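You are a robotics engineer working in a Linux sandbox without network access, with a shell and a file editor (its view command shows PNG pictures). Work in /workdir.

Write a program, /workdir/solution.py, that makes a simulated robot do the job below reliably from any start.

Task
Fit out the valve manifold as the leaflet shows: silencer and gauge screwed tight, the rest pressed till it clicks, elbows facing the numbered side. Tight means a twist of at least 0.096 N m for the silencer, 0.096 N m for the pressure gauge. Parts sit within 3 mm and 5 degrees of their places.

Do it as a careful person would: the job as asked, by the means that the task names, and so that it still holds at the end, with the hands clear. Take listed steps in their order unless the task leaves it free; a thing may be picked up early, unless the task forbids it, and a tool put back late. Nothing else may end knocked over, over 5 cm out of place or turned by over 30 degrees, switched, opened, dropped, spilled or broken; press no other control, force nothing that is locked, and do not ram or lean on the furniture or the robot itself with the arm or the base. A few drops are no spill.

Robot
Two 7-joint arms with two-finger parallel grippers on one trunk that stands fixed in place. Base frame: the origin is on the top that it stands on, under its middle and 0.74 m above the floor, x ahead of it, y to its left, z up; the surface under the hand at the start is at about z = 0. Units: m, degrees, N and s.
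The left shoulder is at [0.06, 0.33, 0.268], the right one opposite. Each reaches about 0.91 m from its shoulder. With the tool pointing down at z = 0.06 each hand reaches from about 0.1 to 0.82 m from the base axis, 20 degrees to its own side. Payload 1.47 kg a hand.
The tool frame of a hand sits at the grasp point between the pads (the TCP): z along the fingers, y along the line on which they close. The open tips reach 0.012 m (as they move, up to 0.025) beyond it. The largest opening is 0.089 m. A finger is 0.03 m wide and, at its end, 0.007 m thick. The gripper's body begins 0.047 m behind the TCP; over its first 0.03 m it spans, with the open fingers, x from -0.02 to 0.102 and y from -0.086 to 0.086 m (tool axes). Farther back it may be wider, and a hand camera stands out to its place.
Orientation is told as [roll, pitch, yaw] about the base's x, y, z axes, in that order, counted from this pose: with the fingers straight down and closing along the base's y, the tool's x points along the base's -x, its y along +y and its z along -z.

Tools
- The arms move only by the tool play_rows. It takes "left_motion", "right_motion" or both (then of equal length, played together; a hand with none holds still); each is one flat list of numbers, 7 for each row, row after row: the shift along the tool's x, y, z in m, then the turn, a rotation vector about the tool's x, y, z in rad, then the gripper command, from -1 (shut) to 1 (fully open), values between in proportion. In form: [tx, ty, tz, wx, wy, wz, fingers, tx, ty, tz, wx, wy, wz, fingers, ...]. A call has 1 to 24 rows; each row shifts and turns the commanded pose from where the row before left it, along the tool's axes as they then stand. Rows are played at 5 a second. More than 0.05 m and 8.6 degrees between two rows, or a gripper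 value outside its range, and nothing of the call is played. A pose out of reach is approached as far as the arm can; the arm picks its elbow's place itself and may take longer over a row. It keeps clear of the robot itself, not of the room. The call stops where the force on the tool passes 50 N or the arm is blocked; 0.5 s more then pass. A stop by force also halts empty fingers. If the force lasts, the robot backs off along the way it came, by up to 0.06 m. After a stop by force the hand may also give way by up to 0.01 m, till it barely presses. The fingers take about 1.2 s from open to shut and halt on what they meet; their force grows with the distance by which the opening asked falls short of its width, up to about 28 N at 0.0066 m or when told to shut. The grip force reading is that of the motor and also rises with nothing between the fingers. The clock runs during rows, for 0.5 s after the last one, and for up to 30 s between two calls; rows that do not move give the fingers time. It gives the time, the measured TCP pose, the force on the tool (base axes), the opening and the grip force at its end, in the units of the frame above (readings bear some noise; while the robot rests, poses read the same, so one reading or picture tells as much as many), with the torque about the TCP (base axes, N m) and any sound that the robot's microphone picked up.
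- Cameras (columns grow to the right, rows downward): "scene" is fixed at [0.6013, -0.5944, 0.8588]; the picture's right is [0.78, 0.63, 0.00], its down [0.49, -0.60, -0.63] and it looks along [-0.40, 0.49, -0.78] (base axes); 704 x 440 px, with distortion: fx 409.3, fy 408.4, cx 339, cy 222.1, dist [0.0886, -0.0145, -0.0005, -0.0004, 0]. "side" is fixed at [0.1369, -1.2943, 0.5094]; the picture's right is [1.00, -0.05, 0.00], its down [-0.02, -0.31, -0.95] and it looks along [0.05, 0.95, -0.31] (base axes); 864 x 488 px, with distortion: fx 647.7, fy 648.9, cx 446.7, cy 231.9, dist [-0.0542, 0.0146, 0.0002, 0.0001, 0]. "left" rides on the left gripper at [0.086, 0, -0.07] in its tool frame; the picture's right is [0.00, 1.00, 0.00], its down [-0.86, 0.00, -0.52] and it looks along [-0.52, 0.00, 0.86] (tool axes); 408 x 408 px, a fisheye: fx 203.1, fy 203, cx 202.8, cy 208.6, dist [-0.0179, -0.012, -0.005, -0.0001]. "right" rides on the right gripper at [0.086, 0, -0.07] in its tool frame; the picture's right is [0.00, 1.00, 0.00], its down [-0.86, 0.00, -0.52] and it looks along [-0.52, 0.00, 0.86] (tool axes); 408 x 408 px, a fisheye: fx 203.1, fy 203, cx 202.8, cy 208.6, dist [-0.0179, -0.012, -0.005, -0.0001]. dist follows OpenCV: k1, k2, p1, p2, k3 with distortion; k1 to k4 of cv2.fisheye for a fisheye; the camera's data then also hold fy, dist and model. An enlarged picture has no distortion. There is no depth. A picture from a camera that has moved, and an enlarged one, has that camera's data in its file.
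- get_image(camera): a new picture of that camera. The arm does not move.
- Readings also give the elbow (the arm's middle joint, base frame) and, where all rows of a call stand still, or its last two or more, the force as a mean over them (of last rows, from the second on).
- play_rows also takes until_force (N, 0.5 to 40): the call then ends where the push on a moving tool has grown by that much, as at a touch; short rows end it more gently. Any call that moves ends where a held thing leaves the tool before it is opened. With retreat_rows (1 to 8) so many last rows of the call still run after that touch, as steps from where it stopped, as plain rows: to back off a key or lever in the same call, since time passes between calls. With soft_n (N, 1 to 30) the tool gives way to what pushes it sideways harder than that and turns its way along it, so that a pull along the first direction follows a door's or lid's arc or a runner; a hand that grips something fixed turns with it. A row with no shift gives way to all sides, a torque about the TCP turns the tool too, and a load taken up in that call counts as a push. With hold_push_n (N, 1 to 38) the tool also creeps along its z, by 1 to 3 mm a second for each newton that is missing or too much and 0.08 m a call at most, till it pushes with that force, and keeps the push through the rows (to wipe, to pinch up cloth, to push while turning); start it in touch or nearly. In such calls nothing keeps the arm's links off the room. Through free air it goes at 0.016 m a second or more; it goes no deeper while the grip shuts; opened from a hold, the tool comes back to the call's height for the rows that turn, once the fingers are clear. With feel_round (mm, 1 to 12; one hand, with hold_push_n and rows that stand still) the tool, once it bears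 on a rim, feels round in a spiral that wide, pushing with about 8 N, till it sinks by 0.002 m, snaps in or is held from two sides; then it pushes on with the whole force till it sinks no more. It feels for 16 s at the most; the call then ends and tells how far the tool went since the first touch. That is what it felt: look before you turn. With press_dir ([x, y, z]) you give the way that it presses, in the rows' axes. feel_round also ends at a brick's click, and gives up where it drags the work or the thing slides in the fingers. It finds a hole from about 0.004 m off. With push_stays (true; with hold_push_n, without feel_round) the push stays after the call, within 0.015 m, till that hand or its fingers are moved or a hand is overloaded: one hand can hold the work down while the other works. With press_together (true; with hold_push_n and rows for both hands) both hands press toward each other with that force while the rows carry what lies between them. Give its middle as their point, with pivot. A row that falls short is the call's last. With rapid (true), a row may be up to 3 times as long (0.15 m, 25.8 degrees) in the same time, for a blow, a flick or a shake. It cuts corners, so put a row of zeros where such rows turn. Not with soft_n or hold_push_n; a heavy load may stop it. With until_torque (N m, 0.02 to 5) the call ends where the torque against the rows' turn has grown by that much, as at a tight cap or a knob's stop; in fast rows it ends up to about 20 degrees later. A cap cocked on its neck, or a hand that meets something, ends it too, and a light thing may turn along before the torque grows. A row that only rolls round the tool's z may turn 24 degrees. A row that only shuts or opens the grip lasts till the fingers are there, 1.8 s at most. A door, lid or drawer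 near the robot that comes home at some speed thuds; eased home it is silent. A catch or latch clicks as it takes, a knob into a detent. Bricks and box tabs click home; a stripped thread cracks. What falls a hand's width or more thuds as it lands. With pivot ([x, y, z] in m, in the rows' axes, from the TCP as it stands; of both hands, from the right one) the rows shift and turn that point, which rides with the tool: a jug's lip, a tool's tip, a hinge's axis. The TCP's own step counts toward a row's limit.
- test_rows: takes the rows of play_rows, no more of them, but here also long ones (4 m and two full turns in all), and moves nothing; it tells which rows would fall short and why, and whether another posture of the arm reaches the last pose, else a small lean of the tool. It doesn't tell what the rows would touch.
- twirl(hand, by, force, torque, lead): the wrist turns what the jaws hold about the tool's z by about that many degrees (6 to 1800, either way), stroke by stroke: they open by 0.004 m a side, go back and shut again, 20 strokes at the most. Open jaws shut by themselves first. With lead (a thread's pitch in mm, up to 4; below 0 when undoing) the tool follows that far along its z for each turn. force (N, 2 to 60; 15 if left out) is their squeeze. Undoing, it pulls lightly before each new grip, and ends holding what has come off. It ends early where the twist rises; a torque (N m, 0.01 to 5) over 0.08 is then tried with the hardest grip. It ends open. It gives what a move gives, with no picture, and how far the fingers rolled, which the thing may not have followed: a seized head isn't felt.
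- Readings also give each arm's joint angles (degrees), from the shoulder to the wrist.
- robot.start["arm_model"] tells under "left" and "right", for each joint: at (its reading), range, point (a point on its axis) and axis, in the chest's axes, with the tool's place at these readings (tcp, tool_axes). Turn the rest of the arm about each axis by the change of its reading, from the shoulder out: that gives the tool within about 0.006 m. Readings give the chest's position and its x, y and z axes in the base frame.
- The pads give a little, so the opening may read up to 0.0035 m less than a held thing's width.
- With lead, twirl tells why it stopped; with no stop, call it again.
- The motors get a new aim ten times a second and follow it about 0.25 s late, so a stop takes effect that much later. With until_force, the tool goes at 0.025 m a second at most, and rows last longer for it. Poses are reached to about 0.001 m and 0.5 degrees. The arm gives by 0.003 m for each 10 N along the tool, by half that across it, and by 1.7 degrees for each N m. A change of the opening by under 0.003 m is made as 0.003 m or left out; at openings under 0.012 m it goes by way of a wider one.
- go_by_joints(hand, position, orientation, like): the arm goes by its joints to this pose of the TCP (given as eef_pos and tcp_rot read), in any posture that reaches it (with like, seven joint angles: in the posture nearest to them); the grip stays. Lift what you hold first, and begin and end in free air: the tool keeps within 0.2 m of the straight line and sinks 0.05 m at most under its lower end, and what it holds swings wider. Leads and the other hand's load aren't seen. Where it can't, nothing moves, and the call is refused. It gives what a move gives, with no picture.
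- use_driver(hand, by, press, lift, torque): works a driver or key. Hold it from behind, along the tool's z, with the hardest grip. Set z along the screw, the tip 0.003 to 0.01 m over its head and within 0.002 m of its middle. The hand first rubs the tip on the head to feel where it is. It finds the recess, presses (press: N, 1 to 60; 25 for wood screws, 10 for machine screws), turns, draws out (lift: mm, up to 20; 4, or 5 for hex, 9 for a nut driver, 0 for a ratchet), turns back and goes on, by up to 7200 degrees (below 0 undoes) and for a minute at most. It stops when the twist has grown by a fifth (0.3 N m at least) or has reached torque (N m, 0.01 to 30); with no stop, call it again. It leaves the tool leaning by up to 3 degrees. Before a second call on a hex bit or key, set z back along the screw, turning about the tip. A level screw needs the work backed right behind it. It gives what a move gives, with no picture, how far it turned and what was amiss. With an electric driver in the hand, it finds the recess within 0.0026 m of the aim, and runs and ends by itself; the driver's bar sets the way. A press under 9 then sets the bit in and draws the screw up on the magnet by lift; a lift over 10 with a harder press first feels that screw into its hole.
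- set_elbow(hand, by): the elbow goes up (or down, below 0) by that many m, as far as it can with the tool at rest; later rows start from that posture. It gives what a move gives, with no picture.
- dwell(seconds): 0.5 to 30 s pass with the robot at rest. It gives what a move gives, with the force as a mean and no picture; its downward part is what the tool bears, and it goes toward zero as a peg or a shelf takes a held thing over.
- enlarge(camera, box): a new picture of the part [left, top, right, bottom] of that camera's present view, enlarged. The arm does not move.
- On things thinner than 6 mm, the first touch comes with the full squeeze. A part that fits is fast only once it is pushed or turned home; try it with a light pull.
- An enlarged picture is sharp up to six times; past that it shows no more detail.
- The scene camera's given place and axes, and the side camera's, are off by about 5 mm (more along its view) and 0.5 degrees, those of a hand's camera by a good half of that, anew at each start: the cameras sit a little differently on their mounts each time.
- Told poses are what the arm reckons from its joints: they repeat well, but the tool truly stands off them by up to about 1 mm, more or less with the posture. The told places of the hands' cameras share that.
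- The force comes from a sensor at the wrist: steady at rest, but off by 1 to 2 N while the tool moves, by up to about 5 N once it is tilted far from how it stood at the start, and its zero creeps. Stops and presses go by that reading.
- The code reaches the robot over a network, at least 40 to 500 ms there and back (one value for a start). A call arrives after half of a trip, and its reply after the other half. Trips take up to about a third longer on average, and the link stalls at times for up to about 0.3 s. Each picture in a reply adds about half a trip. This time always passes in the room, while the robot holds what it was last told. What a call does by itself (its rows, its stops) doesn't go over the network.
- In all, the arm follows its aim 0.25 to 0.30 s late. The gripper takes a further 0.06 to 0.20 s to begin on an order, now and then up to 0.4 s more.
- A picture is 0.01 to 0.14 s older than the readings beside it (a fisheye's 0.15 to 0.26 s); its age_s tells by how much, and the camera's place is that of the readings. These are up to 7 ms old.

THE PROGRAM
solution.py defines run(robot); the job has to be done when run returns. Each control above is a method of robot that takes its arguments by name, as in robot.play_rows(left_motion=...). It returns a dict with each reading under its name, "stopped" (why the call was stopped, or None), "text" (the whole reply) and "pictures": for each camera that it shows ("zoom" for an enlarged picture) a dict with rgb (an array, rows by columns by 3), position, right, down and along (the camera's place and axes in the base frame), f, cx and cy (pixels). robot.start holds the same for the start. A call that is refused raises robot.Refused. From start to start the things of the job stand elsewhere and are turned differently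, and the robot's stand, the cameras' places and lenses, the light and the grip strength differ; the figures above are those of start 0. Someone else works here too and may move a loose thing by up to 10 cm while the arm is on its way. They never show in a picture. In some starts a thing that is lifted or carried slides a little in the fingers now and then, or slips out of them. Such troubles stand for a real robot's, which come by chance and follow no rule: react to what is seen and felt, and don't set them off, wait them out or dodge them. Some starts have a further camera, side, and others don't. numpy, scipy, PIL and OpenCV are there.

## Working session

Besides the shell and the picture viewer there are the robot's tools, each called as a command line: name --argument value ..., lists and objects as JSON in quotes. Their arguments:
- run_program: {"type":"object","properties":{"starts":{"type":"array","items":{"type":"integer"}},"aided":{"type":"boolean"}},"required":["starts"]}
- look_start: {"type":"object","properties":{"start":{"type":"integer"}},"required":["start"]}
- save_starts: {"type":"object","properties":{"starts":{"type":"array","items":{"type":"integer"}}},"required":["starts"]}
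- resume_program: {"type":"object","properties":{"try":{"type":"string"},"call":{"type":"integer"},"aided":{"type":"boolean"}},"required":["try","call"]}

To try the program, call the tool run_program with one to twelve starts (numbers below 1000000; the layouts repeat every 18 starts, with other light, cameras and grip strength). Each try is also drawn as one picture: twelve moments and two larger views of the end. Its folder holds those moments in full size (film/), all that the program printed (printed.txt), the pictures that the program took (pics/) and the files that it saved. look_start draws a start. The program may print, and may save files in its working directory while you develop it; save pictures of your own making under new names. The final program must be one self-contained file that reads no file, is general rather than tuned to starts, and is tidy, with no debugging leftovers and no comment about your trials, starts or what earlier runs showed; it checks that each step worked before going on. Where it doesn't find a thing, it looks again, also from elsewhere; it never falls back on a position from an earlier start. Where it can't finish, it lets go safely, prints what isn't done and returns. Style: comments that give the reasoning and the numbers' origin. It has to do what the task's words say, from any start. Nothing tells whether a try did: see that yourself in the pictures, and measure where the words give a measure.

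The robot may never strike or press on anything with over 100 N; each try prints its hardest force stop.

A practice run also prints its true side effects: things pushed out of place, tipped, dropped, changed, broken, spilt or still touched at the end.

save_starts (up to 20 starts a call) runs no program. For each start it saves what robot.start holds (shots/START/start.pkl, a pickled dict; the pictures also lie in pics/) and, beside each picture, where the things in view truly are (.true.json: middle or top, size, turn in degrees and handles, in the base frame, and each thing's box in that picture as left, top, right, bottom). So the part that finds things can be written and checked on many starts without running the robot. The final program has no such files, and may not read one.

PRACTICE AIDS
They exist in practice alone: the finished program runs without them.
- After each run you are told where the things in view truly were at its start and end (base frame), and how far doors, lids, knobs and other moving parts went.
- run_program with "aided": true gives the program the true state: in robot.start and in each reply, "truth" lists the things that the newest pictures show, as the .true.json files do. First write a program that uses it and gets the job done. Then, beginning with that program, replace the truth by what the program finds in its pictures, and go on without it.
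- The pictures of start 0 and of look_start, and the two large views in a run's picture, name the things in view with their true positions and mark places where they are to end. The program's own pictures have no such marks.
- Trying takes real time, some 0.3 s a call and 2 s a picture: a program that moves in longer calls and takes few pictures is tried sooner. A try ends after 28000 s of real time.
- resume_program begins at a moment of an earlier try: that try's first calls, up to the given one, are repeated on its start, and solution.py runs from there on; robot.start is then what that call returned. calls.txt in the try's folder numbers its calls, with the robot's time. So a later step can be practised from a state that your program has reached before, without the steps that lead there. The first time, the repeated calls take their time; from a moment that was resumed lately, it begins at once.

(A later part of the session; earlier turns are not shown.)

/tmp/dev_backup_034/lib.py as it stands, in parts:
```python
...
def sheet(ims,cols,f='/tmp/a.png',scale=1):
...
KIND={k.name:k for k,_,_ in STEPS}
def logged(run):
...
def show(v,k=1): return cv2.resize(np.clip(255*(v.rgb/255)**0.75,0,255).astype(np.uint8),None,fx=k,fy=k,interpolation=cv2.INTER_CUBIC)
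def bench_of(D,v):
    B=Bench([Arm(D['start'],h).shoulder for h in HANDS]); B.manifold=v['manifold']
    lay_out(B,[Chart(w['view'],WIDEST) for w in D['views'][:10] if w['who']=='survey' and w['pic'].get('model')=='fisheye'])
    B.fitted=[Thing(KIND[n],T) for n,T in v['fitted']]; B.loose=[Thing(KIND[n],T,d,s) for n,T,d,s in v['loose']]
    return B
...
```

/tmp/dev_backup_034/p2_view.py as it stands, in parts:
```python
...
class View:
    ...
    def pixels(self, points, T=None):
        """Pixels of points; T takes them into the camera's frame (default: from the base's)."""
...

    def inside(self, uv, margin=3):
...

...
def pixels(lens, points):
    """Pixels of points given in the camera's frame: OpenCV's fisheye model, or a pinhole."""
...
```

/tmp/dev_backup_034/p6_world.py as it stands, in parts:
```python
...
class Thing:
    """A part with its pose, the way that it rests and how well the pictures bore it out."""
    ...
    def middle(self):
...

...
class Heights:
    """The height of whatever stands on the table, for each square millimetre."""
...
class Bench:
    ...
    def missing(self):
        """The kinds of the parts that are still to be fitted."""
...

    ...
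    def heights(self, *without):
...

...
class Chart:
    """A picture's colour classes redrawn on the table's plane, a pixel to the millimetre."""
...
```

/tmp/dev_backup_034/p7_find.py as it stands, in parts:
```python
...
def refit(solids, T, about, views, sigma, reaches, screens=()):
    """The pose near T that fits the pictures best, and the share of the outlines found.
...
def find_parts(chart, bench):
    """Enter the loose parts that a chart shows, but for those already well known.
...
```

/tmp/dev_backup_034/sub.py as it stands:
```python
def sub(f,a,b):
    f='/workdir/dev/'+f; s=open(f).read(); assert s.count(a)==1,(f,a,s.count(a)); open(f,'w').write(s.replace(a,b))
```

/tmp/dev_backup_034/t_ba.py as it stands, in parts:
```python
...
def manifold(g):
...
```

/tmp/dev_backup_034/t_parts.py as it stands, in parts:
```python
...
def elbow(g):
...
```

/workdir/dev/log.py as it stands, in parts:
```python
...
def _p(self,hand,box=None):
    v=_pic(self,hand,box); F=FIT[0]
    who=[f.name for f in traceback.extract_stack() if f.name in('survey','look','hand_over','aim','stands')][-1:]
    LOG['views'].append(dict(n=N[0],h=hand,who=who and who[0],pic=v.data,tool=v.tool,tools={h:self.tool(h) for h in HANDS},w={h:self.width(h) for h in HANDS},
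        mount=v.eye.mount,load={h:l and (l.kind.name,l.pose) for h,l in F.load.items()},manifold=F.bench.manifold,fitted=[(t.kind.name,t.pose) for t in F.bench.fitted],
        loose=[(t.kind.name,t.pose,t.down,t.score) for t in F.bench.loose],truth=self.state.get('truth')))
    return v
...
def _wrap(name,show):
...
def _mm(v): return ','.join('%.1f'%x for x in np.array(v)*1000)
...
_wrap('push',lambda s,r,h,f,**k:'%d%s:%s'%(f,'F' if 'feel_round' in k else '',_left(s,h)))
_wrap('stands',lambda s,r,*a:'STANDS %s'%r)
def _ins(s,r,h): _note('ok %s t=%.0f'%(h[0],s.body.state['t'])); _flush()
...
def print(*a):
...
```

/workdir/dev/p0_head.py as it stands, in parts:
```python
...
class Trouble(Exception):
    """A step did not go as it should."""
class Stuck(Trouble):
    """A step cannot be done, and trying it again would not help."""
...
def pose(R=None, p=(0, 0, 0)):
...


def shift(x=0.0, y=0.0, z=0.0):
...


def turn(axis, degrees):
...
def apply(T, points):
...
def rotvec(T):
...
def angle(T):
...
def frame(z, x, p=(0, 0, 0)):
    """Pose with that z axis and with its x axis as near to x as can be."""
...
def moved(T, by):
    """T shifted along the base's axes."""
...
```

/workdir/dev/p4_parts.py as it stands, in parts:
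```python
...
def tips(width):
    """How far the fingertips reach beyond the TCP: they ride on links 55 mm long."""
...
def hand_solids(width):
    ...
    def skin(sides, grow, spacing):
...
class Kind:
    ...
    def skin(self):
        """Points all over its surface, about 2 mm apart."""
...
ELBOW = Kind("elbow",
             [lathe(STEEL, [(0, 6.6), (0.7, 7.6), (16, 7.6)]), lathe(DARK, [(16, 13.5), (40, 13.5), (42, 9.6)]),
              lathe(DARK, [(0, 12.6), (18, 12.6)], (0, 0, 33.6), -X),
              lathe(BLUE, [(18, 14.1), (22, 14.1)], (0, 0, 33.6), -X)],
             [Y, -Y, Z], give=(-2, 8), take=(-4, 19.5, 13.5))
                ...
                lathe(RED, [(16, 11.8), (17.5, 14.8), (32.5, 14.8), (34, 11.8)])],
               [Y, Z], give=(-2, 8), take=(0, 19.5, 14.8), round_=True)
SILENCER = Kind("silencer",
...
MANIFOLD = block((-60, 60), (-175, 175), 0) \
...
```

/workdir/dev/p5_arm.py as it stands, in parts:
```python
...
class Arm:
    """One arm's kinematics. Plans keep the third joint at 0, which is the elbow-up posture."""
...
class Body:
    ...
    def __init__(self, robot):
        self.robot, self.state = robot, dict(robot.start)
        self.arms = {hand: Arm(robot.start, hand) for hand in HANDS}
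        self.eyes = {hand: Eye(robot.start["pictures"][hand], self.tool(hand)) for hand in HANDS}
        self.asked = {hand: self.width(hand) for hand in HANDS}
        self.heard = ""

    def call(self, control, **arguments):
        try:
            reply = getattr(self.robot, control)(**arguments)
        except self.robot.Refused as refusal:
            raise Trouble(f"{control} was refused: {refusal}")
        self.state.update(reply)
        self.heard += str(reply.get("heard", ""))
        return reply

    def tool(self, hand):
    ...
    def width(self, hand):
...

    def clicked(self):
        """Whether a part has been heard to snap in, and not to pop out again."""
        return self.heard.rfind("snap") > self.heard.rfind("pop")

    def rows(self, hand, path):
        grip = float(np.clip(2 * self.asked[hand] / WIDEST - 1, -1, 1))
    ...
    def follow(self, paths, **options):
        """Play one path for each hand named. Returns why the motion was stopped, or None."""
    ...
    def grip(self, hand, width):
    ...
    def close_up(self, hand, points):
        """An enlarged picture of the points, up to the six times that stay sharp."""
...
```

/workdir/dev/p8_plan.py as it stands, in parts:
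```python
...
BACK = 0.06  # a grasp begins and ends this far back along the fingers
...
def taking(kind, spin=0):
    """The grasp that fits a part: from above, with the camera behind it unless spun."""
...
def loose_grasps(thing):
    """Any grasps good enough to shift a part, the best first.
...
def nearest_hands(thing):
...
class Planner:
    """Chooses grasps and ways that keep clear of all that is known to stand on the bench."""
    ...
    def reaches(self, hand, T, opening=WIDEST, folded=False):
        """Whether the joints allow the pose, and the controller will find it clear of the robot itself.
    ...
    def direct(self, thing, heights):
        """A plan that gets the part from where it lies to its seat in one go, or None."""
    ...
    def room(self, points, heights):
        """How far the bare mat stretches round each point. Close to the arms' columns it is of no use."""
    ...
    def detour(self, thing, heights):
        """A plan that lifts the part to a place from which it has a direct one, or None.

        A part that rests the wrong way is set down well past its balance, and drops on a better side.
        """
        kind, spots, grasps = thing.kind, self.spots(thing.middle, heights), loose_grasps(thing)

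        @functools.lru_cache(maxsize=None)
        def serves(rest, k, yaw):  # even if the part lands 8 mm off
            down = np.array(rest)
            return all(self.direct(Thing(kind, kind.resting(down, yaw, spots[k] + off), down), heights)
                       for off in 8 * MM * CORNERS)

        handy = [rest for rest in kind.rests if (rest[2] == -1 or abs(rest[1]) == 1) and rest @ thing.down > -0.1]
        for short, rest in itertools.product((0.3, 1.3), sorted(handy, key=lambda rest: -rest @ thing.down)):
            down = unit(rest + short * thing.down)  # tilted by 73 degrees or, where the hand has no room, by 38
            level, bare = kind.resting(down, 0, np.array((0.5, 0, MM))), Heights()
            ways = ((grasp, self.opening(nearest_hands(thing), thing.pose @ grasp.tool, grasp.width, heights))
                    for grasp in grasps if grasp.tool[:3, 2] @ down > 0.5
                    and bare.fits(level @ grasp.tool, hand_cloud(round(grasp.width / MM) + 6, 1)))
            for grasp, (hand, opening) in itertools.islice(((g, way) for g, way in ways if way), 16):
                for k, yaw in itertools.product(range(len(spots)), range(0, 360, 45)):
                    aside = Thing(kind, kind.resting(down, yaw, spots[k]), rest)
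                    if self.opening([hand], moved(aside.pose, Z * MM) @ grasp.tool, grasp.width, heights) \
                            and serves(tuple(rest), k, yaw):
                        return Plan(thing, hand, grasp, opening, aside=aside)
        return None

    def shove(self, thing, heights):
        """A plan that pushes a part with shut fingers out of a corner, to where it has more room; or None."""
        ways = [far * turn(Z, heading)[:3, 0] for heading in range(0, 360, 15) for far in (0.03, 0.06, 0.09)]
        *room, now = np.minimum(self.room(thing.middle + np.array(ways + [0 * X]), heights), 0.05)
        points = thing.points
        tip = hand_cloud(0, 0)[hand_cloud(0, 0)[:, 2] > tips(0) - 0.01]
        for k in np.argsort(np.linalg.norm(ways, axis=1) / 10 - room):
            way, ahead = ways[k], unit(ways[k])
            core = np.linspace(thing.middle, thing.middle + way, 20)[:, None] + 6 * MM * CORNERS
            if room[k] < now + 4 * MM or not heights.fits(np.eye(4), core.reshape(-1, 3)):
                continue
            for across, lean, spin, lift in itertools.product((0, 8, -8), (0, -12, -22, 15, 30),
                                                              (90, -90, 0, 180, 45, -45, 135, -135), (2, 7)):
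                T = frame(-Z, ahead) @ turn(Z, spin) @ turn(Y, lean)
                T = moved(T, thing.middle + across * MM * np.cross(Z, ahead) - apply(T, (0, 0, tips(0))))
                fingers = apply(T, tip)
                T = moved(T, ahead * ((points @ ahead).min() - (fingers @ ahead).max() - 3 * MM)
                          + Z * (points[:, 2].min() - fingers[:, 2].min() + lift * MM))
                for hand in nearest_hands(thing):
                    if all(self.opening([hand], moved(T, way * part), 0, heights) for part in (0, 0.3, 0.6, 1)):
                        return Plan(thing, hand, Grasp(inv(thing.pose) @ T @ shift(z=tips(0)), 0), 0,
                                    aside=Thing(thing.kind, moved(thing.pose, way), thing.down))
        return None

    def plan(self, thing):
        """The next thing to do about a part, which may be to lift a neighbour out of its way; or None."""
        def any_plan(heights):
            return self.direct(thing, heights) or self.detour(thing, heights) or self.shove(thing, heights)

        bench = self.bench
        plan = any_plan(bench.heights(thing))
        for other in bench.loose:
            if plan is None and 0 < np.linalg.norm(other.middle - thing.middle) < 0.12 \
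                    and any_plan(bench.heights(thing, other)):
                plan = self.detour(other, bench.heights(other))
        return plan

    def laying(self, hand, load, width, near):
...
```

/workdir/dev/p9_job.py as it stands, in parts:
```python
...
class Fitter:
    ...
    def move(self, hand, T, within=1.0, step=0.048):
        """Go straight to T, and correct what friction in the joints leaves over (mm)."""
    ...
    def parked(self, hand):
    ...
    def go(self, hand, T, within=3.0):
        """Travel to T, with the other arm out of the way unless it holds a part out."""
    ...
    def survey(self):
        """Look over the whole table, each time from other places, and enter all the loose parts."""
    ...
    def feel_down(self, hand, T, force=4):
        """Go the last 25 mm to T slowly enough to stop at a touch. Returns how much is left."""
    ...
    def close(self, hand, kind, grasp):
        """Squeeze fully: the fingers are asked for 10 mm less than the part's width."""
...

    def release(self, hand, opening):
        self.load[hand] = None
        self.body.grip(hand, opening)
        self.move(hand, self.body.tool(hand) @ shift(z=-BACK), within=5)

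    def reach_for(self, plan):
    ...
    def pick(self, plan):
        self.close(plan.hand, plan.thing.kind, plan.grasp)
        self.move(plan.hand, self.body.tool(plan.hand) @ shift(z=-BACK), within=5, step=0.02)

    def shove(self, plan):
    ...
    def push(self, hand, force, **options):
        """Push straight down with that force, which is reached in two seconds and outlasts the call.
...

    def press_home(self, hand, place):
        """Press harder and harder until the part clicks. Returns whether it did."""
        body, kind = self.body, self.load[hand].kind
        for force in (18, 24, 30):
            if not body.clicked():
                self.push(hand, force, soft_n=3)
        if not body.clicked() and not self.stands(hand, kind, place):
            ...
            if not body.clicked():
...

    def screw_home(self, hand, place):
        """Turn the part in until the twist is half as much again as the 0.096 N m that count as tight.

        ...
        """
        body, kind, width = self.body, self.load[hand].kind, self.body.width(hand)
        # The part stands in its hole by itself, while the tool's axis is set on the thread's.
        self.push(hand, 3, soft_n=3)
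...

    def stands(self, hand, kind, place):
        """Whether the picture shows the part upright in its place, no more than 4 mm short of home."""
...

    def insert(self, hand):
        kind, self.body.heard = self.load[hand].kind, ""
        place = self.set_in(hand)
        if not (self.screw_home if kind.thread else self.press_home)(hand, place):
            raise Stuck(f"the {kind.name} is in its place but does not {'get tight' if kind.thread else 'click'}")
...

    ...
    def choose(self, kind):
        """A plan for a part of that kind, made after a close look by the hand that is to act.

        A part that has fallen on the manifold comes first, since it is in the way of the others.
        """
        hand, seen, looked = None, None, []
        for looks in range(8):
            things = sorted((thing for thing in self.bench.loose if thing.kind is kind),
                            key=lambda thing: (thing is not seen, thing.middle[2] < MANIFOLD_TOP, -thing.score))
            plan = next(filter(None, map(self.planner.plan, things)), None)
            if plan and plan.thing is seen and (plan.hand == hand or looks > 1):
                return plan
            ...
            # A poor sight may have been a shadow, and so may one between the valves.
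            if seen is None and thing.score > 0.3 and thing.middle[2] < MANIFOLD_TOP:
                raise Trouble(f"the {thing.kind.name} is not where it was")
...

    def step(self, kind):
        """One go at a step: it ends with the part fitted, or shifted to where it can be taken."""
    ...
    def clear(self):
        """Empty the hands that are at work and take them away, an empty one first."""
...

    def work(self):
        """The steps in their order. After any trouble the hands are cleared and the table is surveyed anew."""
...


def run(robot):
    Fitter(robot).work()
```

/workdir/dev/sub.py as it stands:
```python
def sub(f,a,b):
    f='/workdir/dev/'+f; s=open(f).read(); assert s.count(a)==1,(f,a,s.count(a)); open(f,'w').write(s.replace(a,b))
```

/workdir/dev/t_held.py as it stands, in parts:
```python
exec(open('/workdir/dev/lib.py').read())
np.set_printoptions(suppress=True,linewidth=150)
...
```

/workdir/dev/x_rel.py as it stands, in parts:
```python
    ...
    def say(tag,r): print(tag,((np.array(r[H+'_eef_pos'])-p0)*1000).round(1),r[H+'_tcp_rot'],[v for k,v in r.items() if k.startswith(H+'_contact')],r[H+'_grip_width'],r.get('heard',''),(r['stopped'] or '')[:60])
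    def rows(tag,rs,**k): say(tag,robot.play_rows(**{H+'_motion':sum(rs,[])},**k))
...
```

```bash
cd /workdir/dev; cat > /tmp/q.py <<'E'
exec(open('/workdir/dev/lib.py').read())
import re
np.set_printoptions(suppress=True,linewidth=150,precision=1)
ims=[]
for f in sorted(glob.glob('/workdir/runs/0[23]*/trace.txt')):
    t=open(f).read()
    if 'STANDS' not in t: continue
    run=f.split('/')[-2]
    try: D,V=logged(run)
    except Exception as e: print(run,'skip'); continue
    said=re.findall(r'STANDS (\w+)',t)
    for v in [v for v in D['views'] if v['who']=='stands']:
        k=len(v['fitted']); kind=STEPS[k][0]; place=v['manifold']@shift(*np.array(STEPS[k][1])*MM); h=v['h']
        scr=[(hand_solids(v['w'][h])[:6],v['tool'])]+[(KIND[n].solids,T) for n,T in v['fitted']]
        out=[]
        for up in (0,0.008,0.016):
            seen,share=refit(kind.solids,moved(place,up*Z),place,[v['view']],(0.5,0.5,3,1,1,1),(16,10,6,3,2),scr); out.append('%.1f:%.2f'%((seen-place)[2,3]*1000,share))
        print(run,v['n'],kind.name,said,out); im=show(v['view']); cv2.putText(im,run[4:]+' %d'%v['n'],(5,20),0,0.6,(255,255,0),1); ims.append(im)
sheet(ims,5,scale=0.8)
W={}
for f in sorted(glob.glob('/workdir/runs/03[345]*/trace.txt')):
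    for m in re.finditer(r'look . (\w+) \S+ (\S+) w([\d.]+)/([\d.]+)( ASIDE)?',open(f).read()):
        if not m.group(5): W.setdefault((m.group(1),round(float(m.group(4)))),[]).append(round(float(m.group(3))-float(m.group(4)),1))
for k,v in sorted(W.items()): v=sorted(v); print(k,len(v),v[:3],v[-4:])
E
python3 /tmp/q.py
```

```text
028_start105 297 blanking plate ['True'] ['0.4:0.46', '4.5:0.37', '11.7:0.24']
032_start92 309 green valve ['True'] ['1.7:0.74', '2.0:0.66', '19.4:0.20']
035_start1011 451 elbow ['True'] ['2.1:0.65', '4.7:0.29', '13.5:0.11']
035_start1014 505 stopper ['False'] ['-0.2:0.22', '9.7:0.16', '16.3:0.22']
('bla', 20) 28 [-0.1, -0.1, 0.0] [0.1, 0.1, 0.1, 0.1]
('bla', 72) 8 [-0.1, -0.1, 0.0] [0.0, 0.0, 0.0, 0.4]
('blu', 72) 66 [-0.2, -0.2, -0.1] [0.4, 0.4, 0.4, 0.5]
('elb', 8) 121 [-0.1, -0.1, -0.1] [0.2, 0.2, 0.2, 0.2]
('gau', 40) 29 [-0.8, -0.8, -0.8] [0.0, 0.0, 0.0, 0.1]
('gre', 20) 5 [0.0, 0.0, 0.0] [0.0, 0.0, 0.0, 0.0]
('gre', 72) 34 [-0.2, -0.1, -0.1] [0.1, 0.1, 0.4, 0.4]
('red', 20) 3 [0.0, 0.0, 0.0] [0.0, 0.0, 0.0]
('red', 72) 31 [-0.2, -0.1, -0.1] [0.1, 0.4, 0.4, 0.4]
('sil', 16) 1 [0.0] [0.0]
('sil', 18) 31 [0.7, 0.7, 1.0] [1.1, 1.1, 1.2, 1.2]
('sto', 8) 46 [-0.5, -0.4, -0.4] [5.6, 5.6, 5.6, 5.6]
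```

View /tmp/a.png

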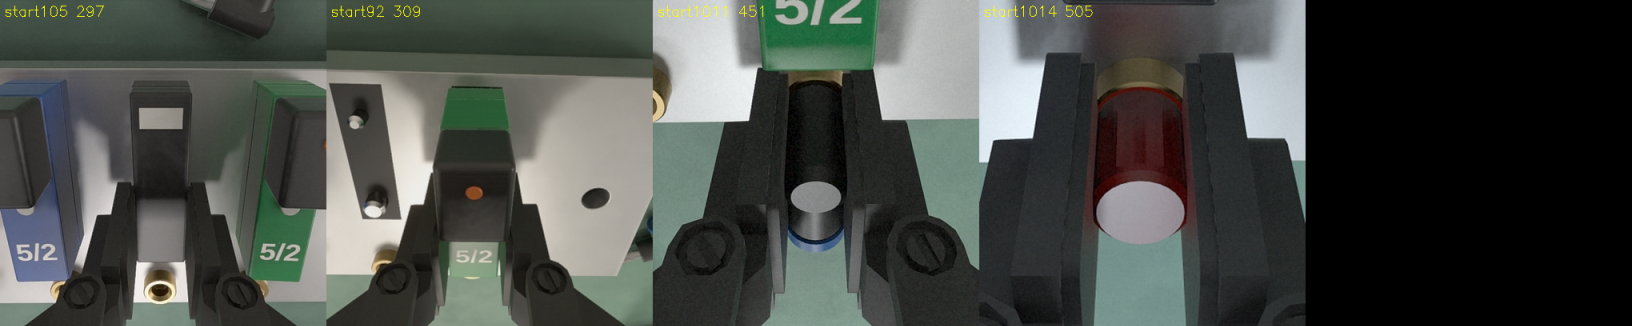

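```bash
cd /workdir/dev; sed -i 's/scr=\[(hand_solids(v\[.w.\]\[h\])\[:6\],v\[.tool.\])\]/scr=[(hand_solids(v["w"][h])[:6],v["tool"]),(MANIFOLD,v["manifold"])]/; /^W={}/,$d' /tmp/q.py; python3 /tmp/q.py
cat > /tmp/q2.py <<'E'
exec(open('/workdir/dev/lib.py').read())
D,V=logged('035_start1009'); v=[v for v in D['views'] if v['who']=='look'][-1]
for D,v in ((D,v),(lambda D,V:(D,V[495]))(*logged('035_start1011'))):
  for n,T in v['fitted']:
    if n=='elbow' and v['view'].inside(v['view'].pixels(apply(T,np.array([[-0.02,0,0.033]]))))[0]:
        out=[]
        for g in (0,15,-15,30,-30):
            s,sh=refit(ELBOW.solids,T@turn(Z,g),T,[v['view']],(1,1,0.5,0.5,0.5,10),(12,8,4,2),[(MANIFOLD,v['manifold'])])
            out.append('%.1f:%.2f'%(np.degrees(rotvec(inv(T)@s)[2]),sh))
        print(T[:3,3].round(3),out)
E
python3 /tmp/q2.py
```

```text
028_start105 297 blanking plate ['True'] ['0.3:0.19', '4.7:0.14', '12.0:0.14']
032_start92 309 green valve ['True'] ['2.3:0.60', '3.1:0.52', '14.2:0.19']
035_start1011 451 elbow ['True'] ['2.1:0.68', '4.7:0.29', '17.2:0.05']
035_start1014 505 stopper ['False'] ['-0.2:0.34', '6.4:0.07', '16.3:0.22']
[ 0.253 -0.06   0.023] ['1.7:0.85', '1.8:0.87', '-13.9:0.38', '15.0:0.38', '-30.3:0.26']
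[ 0.255 -0.02   0.023] ['-0.6:0.90', '-0.5:0.90', '-6.2:0.46', '35.9:0.23', '-30.0:0.76']
[ 0.255 -0.11   0.023] ['-16.1:0.83', '15.1:0.45', '-16.2:0.85', '29.7:0.72', '-16.3:0.83']
```

```bash
cd /workdir/dev; cat > x_case.py <<'E'
rows('up',[[0,0,-0.03,0,0,0,shut]])
rows('over',[[-0.02,-0.035,0,0,0,0,shut]]*4)
rows('down',[[0,0,0.02,0,0,0,shut]]*3)
rows('down',[[0,0,0.003,0,0,0,shut]]*20,until_force=3)
rows('open',still(opn))
rows('up',up(0.03,2))
say('dwell',robot.dwell(seconds=2))
E
```

```text
(no output)
```

resume_program --try "035_start1011" --call 398

```text
start 1011: the program ran to its end; ended at 954 s after 7 calls; force stops 0; side effects: none; picture: runs/043_start1011/film.png
truly, at the start (base frame, m): solenoid valve middle [0.281, 0.38, 0.01], turned -40.0 degrees; solenoid valve middle [0.428, 0.268, 0.01], turned -174.0 degrees; solenoid valve middle [0.422, 0.047, 0.01], turned 174.0 degrees; blanking plate middle [0.309, 0.242, 0.009], turned -163.0 degrees; solenoid valve middle [0.161, 0.158, 0.01], turned -138.0 degrees; elbow fitting middle [0.529, -0.316, 0.007], turned -150.0 degrees; elbow fitting middle [0.459, -0.365, 0.007], turned -80.0 degrees; elbow fitting middle [0.163, -0.14, 0.007], turned 119.0 degrees; elbow fitting middle [0.463, -0.253, 0.007], turned 66.0 degrees; port stopper middle [0.466, -0.11, 0.007], turned -133.0 degrees; pressure gauge middle [0.383, -0.225, 0.02], turned -82.0 degrees; silencer middle [0.459, -0.028, 0.008], turned -68.0 degrees; leaflet middle [0.627, 0.023, 0.133], turned -85.0 degrees
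truly, at the end (base frame, m): solenoid valve middle [0.32, -0.02, 0.055], turned -90.0 degrees; solenoid valve middle [0.32, 0.025, 0.055], turned -90.0 degrees; solenoid valve middle [0.32, 0.069, 0.056], turned -90.0 degrees; blanking plate middle [0.32, -0.065, 0.041], turned -90.0 degrees; solenoid valve middle [0.32, -0.11, 0.055], turned -90.0 degrees; elbow fitting middle [0.529, -0.316, 0.007], turned -150.0 degrees; elbow fitting middle [0.157, 0.121, 0.008], turned -90.0 degrees; elbow fitting middle [0.247, 0.025, 0.044], turned -89.0 degrees; elbow fitting middle [0.247, 0.07, 0.044], turned -90.0 degrees; port stopper middle [0.466, -0.11, 0.007], turned -133.0 degrees; pressure gauge middle [0.383, -0.225, 0.02], turned -82.0 degrees; silencer middle [0.459, -0.028, 0.008], turned -68.0 degrees
start [0. 0. 0.] [-0.2, -0.2, 179.8] [[0.0, -0.1, -0.3]] 0.014  
up [-0.1  0.2 29.7] [-0.2, -0.2, 179.8] [[0.1, 0.5, -0.2]] 0.014  
over [-79.8 139.5  30.2] [-0.1, -0.3, 179.8] [[-0.1, 0.0, -0.7]] 0.014  
down [-80.7 140.6 -29.1] [-0.2, -0.3, 179.8] [[-0.1, 0.0, -0.3]] 0.014  
down [-79.9 140.7 -58.5] [-0.2, -0.3, 179.8] [[0.0, 0.3, 1.1]] 0.014  stopped in row 12 (left hand): the force on the tool changed
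open [-79.9 140.7 -58.6] [-0.2, -0.3, 179.8] [[-0.1, -0.1, -0.4]] 0.026  
up [-80.1 140.9   1.5] [-0.1, -0.2, 179.9] [[0.4, -0.1, -0.3]] 0.026  
dwell [-80.  140.8   1.5] [-0.2, -0.2, 179.8] [[0.0, -0.1, -0.3]] 0.026
```

```bash
cd /workdir/dev; python3 - <<'E'
from sub import sub
sub('p4_parts.py','''               [Y, Z], give=(-2, 8), take=(0, 19.5, 14.8)''','''               [Y, Z, -Z], give=(-2, 8), take=(0, 19.5, 14.8)''')
sub('p9_job.py','''    def release(self, hand, opening):
        self.load[hand] = None
        self.body.grip(hand, opening)
        self.move(hand, self.body.tool(hand) @ shift(z=-BACK), within=5)
''','''    def release(self, hand, opening, pushing=False):
        """Open the fingers, which also ends a push, and draw back."""
        body, self.load[hand] = self.body, None
        body.grip(hand, opening)
        if pushing:  # the arm's aim is still up to 15 mm deep and 9 mm aside; a soft row sets it on the hand again
            body.follow({hand: [body.tool(hand)]}, soft_n=3)
        self.move(hand, body.tool(hand) @ shift(z=-BACK), within=5)
''')
sub('p9_job.py','''        self.close(plan.hand, plan.thing.kind, plan.grasp)
        self.move(plan.hand, self.body.tool(plan.hand) @ shift(z=-BACK), within=5, step=0.02)
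''','''        hand, kind = plan.hand, plan.thing.kind
        self.close(hand, kind, plan.grasp)
        if not plan.aside and abs(self.body.width(hand) - plan.grasp.width) > 3 * MM:
            raise Trouble(f"the {kind.name} does not lie as it seemed to")
        self.move(hand, self.body.tool(hand) @ shift(z=-BACK), within=5, step=0.02)
''')
s=open('p9_job.py').read()
a=s.index('    def press_home('); b=s.index('    def screw_home(')
s=s[:a]+'''    def sight(self, hand, kind, place, guesses, sigma):
        """How a part stands off its place, by the one of these guesses at it that a close-up bears out best."""
        body = self.body
        view = body.close_up(hand, apply(place, kind.middle + 1.6 * (kind.points - kind.middle)))
        screens = [(hand_solids(body.width(hand))[:6], body.tool(hand)),
                   ([solid for solid in MANIFOLD if not solid.mark], self.bench.manifold)]
        fits = [refit(kind.solids, place @ guess, place, [view], sigma, (16, 10, 6, 3, 2), screens)
                for guess in guesses]
        best = max(share for _, share in fits)
        return next(inv(place) @ seen for seen, share in fits if share > best - 0.05)  # the likelier ones come first

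    def press_home(self, hand, kind, place):
        """Press harder and harder until the part clicks. Returns whether it did."""
        body, opening = self.body, kind.take[2] + 12 * MM
        for force in (18, 24, 30):
            if not body.clicked():
                self.push(hand, force, soft_n=3)
        raised = [shift(z=up * MM) for up in (0, 8, 16)]  # in its place, on the pegs or on the rim
        if not body.clicked() and self.sight(hand, kind, place, raised, (0.5, 0.5, 3, 1, 1, 1))[2, 3] > 4 * MM:
            raise Trouble(f"the {kind.name} slid in the fingers and is not in its place")
        self.release(hand, opening, pushing=True)  # under the push, since a slight pull undoes a fitting
        x = kind.take[0]
        top = apply(place, (x, 0, kind.skin[np.abs(kind.skin[:, 0] - x) < 16 * MM, 2].max()))
        for force in (30, 38):  # what slides or tilts in the grip is pressed by the shut fingertips
            if not body.clicked():
                T = frame(-Z, body.tool(hand)[:3, 0], top) @ shift(z=-tips(0))
                body.grip(hand, 0)
                if not 0 < self.feel_down(hand, T @ shift(z=4 * MM)) - MM < 10 * MM:
                    raise Trouble(f"the {kind.name} has not stayed in its place")
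                self.push(hand, force, soft_n=3)
                self.release(hand, opening, pushing=True)
        return body.clicked()

    def face(self, elbow):
        """See that a fitted elbow faces the numbered side. Returns whether it does.

        It swivels in its port at a touch, and fingers that close on it turn it back.
        """
        body, grasp = self.body, taking(ELBOW)
        T = elbow.pose @ grasp.tool
        hand = min(nearest_hands(elbow), key=lambda hand: (not self.planner.reaches(hand, T), self.parked(hand)))
        swivelled = [turn(Z, yaw) for yaw in (0, 15, -15, 30, -30)]
        for turns_left in (2, 1, 0):
            self.go(hand, T @ shift(z=-BACK))
            if angle(self.sight(hand, ELBOW, elbow.pose, swivelled, (1, 1, 0.5, 0.1, 0.1, 10))) < 3:
                return True
            if turns_left:
                body.grip(hand, 0.044)  # as wide as the neighbours allow
                if self.feel_down(hand, T) > 2 * MM:
                    raise Trouble("the fingers met something on their way to a fitted elbow")
                body.grip(hand, grasp.width - 10 * MM)
                body.heard = "snap"
                self.push(hand, 10, soft_n=3)
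                if not self.press_home(hand, ELBOW, elbow.pose):
                    raise Stuck("an elbow has come undone and does not click again")
        return False

'''+s[b:]
a=s.index('    def stands('); b=s.index('    def insert(')
s=s[:a]+s[b:]
s=s.replace('''    def screw_home(self, hand, place):''','''    def screw_home(self, hand, kind, place):''').replace('''        body, kind, width = self.body, self.load[hand].kind, self.body.width(hand)
''','''        body, width = self.body, self.body.width(hand)
''').replace('self.press_home)(hand, place):','self.press_home)(hand, kind, place):')
open('p9_job.py','w').write(s)
E
grep -n "def insert" -A 8 p9_job.py
```

```text
356:    def insert(self, hand):
357-        kind, self.body.heard = self.load[hand].kind, ""
358-        place = self.set_in(hand)
359-        if not (self.screw_home if kind.thread else self.press_home)(hand, kind, place):
360-            raise Stuck(f"the {kind.name} is in its place but does not {'get tight' if kind.thread else 'click'}")
361-        self.bench.fitted.append(Thing(kind, place))
362-
363-    # ---- the steps
364-
```

```bash
cd /workdir/dev; python3 - <<'E'
from sub import sub
# the click as a flag
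sub('p5_arm.py','''        self.heard = ""
''','''        self.clicked = False  # whether a part has been heard to snap in, and not to pop out again
''')
sub('p5_arm.py','''        self.heard += str(reply.get("heard", ""))
''','''        heard = str(reply.get("heard", ""))
        if "snap" in heard or "pop" in heard:
            self.clicked = heard.rfind("snap") > heard.rfind("pop")
''')
sub('p5_arm.py','''    def clicked(self):
        """Whether a part has been heard to snap in, and not to pop out again."""
        return self.heard.rfind("snap") > self.heard.rfind("pop")

''','')
s=open('p9_job.py').read().replace('body.clicked()','body.clicked')
s=s.replace('''        kind, self.body.heard = self.load[hand].kind, ""''','''        kind, self.body.clicked = self.load[hand].kind, False''')
s=s.replace('''                if not 0 < self.feel_down(hand, T @ shift(z=4 * MM)) - MM < 10 * MM:
''','''                if not -2 < self.feel_down(hand, T @ shift(z=4 * MM)) / MM - 4 < 7.5:  # how far its top stands proud
''')
a=s.index('    def face('); b=s.index('    def screw_home(')
s=s[:a]+'''    def face(self, elbow):
        """See that a fitted elbow faces the numbered side, to 3 of the 5 degrees allowed.

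        It swivels in its port at a touch, and fingers that close on it turn it back.
        """
        body, grasp = self.body, taking(ELBOW)
        T = elbow.pose @ grasp.tool
        hand = min(nearest_hands(elbow), key=lambda hand: (not self.planner.reaches(hand, T), self.parked(hand)))
        self.go(hand, T @ shift(z=-BACK))

        def faces():
            swivelled = [turn(Z, yaw) for yaw in (0, 15, -15, 30, -30)]
            return angle(self.sight(hand, ELBOW, elbow.pose, swivelled, (1, 1, 0.5, 0.1, 0.1, 10))) < 3

        if faces():
            return
        body.grip(hand, 0.044)  # as wide as its neighbours allow
        if self.feel_down(hand, T) > 2 * MM:
            raise Trouble("the fingers met something on their way to a fitted elbow")
        body.clicked = True
        body.grip(hand, grasp.width - 10 * MM)
        self.push(hand, 10, soft_n=3)
        if not self.press_home(hand, ELBOW, elbow.pose):
            raise Stuck("an elbow has come undone and does not click again")
        if not faces():
            raise Trouble("an elbow does not face the numbered side")

'''+s[b:]
s=s.replace('''        self.bench.fitted.append(Thing(kind, place))
''','''        self.bench.fitted.append(Thing(kind, place))
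        if kind is ELBOW:
            self.face(self.bench.fitted[-1])
''')
a=s.index('    def work('); b=s.index('def run(')
s=s[:a]+'''    @staticmethod
    def insist(action, *arguments):
        """Whether an action gets done without trouble in three goes."""
        for _ in range(3):
            try:
                action(*arguments)
                return True
            except Trouble as trouble:
                print(trouble)
        return False

    def work(self):
        """The steps in their order. After any trouble the hands are cleared and the table is surveyed anew."""
        fitted, goes, surveyed = self.bench.fitted, [0] * len(STEPS), False
        while len(fitted) < len(STEPS) and goes[len(fitted)] < 20:
            kind, _, where = STEPS[len(fitted)]
            goes[len(fitted)] += 1
            try:
                if not surveyed:
                    self.clear()
                    self.survey()
                    surveyed = True
                self.step(kind)
            except Trouble as trouble:
                print(f"{kind.name} {where}: {trouble}")
                surveyed = False
                if isinstance(trouble, Stuck):
                    break
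        undone = [f"{kind.name} {where}" for kind, _, where in STEPS[len(fitted):]]
        if not undone and self.insist(self.clear):  # the later steps may have brushed an elbow
            undone = [f"turning the elbow {where}" for thing, (kind, _, where) in zip(fitted, STEPS)
                      if kind is ELBOW and not self.insist(self.face, thing)]
        if not self.insist(self.clear):
            undone.append("clearing the hands")
        print("Not done: " + ", ".join(undone) if undone else "All parts are fitted.")


'''+s[b:]
s=s.replace('''        """A plan for a part of that kind, made after a close look by the hand that is to act.

        A part that has fallen on the manifold comes first, since it is in the way of the others.
        """
        hand, seen, looked = None, None, []
        for looks in range(8):
            things = sorted((thing for thing in self.bench.loose if thing.kind is kind),
                            key=lambda thing: (thing is not seen, thing.middle[2] < MANIFOLD_TOP, -thing.score))
''','''        """A plan for a part of that kind, made after a close look by the hand that is to act.

        First comes any part that would be shut in later, then one that has fallen on the manifold.
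        """
        hand, seen, looked, shut_in = None, None, [], self.planner.shut_in
        for looks in range(10):
            things = sorted((thing for thing in self.bench.loose if thing.kind is kind or shut_in(thing)),
                            key=lambda thing: (thing is not seen, not shut_in(thing),
                                               thing.middle[2] < MANIFOLD_TOP, -thing.score))
''').replace('''            if seen is None and thing.score > 0.3 and thing.middle[2] < MANIFOLD_TOP:''','''            if seen is None and thing.kind is kind and thing.score > 0.3 and thing.middle[2] < MANIFOLD_TOP:''')
open('p9_job.py','w').write(s)

sub('p8_plan.py','''    def shove(self, thing, heights):
        """A plan that pushes a part with shut fingers out of a corner, to where it has more room; or None."""
''','''    def shove(self, thing, heights, gain=0.004):
        """A plan that pushes a part with shut fingers to where it has so much more room; or None."""
''')
sub('p8_plan.py','if room[k] < now + 4 * MM or','if room[k] < now + gain or')
sub('p8_plan.py','itertools.product((0, 8, -8), (0, -12','itertools.product((0, 8, -8, 16, -16), (0, -12')
sub('p8_plan.py','''    def plan(self, thing):
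        """The next thing to do about a part, which may be to lift a neighbour out of its way; or None."""
        def any_plan(heights):
            return self.direct(thing, heights) or self.detour(thing, heights) or self.shove(thing, heights)

        bench = self.bench
''','''    @functools.lru_cache(maxsize=None)
    def shut_in(self, thing):
        """Whether a part lies so near the manifold that those fitted before it will keep the fingers off."""
        outside = np.abs(apply(inv(self.bench.manifold), thing.middle)[:2]) - (0.06, 0.175)
        if thing.score < 0.35 or not 0 < outside.max() < 0.07:
            return False
        later = Heights(self.bench.fixed.z)
        for kind, place, _ in STEPS[:max(k for k, step in enumerate(STEPS) if step[0] is thing.kind)]:
            later.add(kind.solids, self.bench.place(place))
        later.z = cv2.dilate(later.z, np.ones((11, 11)))  # a part seen from afar may be 5 mm off
        return not any(self.opening(HANDS, thing.pose @ grasp.tool, grasp.width, later)
                       for grasp in loose_grasps(thing))

    def plan(self, thing):
        """The next thing to do about a part, which may be to lift a neighbour out of its way; or None."""
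        def any_plan(heights):
            return due and self.direct(thing, heights) or self.detour(thing, heights) or self.shove(thing, heights)

        bench = self.bench
        due = thing.kind is bench.missing()[0]
''')
sub('p8_plan.py','''                plan = self.detour(other, bench.heights(other))
        return plan
''','''                plan = self.detour(other, bench.heights(other))
        return plan or self.shove(thing, bench.heights(thing), gain=-0.004)  # along the wall that it lies at
''')
sub('log.py',"_wrap('stands',lambda s,r,*a:'STANDS %s'%r)","_wrap('sight',lambda s,r,*a:'sight %s %.1fd'%(_mm(r[:3,3]),np.degrees(rotvec(r)[2])))")
sub('log.py',"'aim','stands')","'aim','sight')")
E
cat > t_sh.py <<'E'
exec(open('/workdir/dev/lib.py').read())
np.set_printoptions(suppress=True,linewidth=150,precision=3)
def say(p): return 'None' if p is None else '%s shove %s'%(p.hand,(p.aside.middle-p.thing.middle)[:2]) if not p.opening else 'aside' if p.aside else 'direct'
if __name__=='__main__':
    D,V=logged('035_start1009')
    v=[v for v in D['views'] if v['who']=='look'][-1]; B=bench_of(D,v)
    B.loose=[]; find_parts(Chart(v['view'],WIDEST),B); th=[t for t in B.loose if t.kind is SILENCER][0]
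    P=Planner({h:Arm(D['start'],h) for h in HANDS},B); t=time.time(); p=P.plan(th); print('late',say(p),time.time()-t, p and (th.pose@p.grasp.tool))
    for f in sorted(glob.glob('/workdir/runs/03[35]*/log.pkl')):
        run=f.split('/')[-2]; D,V=logged(run); v=[v for v in D['views'] if v['who']=='look'][0]; B=bench_of(D,v); t=time.time()
        P=Planner({h:Arm(D['start'],h) for h in HANDS},B)
        print(run,[(th.kind.name,th.middle[:2],round(th.score,2),say(P.plan(th))) for th in B.loose if P.shut_in(th)],'%.0fs'%(time.time()-t),flush=True)
E
python3 t_sh.py
```

```text
late right shove [-0.008  0.029] 12.187445640563965 [[-0.896 -0.259  0.362  0.205]
 [-0.24   0.966  0.097 -0.06 ]
 [-0.375  0.    -0.927  0.03 ]
 [ 0.     0.     0.     1.   ]]
033_start100 [('silencer', array([0.214, 0.021]), np.float64(0.74), 'aside')] 1s
033_start103 [] 2s
033_start106 [] 1s
033_start93 [] 1s
033_start94 [] 2s
033_start95 [] 3s
033_start96 [] 1s
033_start99 [('elbow', array([ 0.316, -0.183]), np.float64(0.76), 'aside')] 3s
035_start1008 [] 1s
035_start1009 [('silencer', array([ 0.22 , -0.019]), np.float64(0.82), 'aside')] 20s
035_start1010 [] 1s
035_start1011 [] 1s
035_start1012 [] 3s
035_start1013 [] 3s
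035_start1014 [] 1s
035_start1015 [] 0s
035_start1016 [] 2s
035_start1017 [('elbow', array([ 0.314, -0.181]), np.float64(0.55), 'aside')] 3s
035_start1018 [('silencer', array([0.215, 0.022]), np.float64(0.83), 'aside')] 1s
035_start1019 [('silencer', array([ 0.153, -0.276]), np.float64(0.85), 'left shove [0.   0.03]')] 3s
```

```bash
cd /workdir; ls; ls dev; ls runs | tail -20; cat dev/build.sh; wc -l dev/p*.py
```

```text
dev
pics
runs
shots
solution.py
start0
RESUME
ax.py
base.py
base2.py
build.sh
cam.py
drop.py
dt.py
e1.py
e10.py
e11.py
e12.py
e13.py
e14.py
e15.py
e2.py
e3.py
e4.py
e5.py
e6.py
e7.py
e8.py
e9.py
kin0.py
lib.py
lint.py
log.py
mont.py
ortho.py
p0_head.py
p1_shape.py
p2_view.py
p3_eye.py
p4_parts.py
p5_arm.py
p6_world.py
p7_find.py
p8_plan.py
p9_job.py
shapefit.py
sub.py
t_ba.py
t_ba2.py
t_c.py
t_cache.py
t_col.py
t_fin.py
t_fin2.py
t_fin3.py
t_find.py
t_held.py
t_lk.py
t_mc.py
t_np.py
t_np2.py
t_parts.py
t_re.py
t_reach.py
t_sh.py
t_slip.py
t_sv.py
t_ud.py
tx.py
x_case.py
x_rel.py
035_start1008
035_start1009
035_start1010
035_start1011
035_start1012
035_start1013
035_start1014
035_start1015
035_start1016
035_start1017
035_start1018
035_start1019
036_start1011
037_start1011
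038_start1011
039_start1011
040_start1011
041_start1011
042_start1011
043_start1011
#!/bin/bash
# usage: build.sh [extra dev files]
cd /workdir/dev
cat p[0-9]*.py > ../solution.py
for f in "$@"; do printf '\n\n' >> ../solution.py; cat $f >> ../solution.py; done
python3 -c "import ast;ast.parse(open('/workdir/solution.py').read())" && wc -l ../solution.py
   87 dev/p0_head.py
   34 dev/p1_shape.py
  195 dev/p2_view.py
   37 dev/p3_eye.py
  146 dev/p4_parts.py
  151 dev/p5_arm.py
  166 dev/p6_world.py
  163 dev/p7_find.py
  306 dev/p8_plan.py
  456 dev/p9_job.py
 1741 total
```

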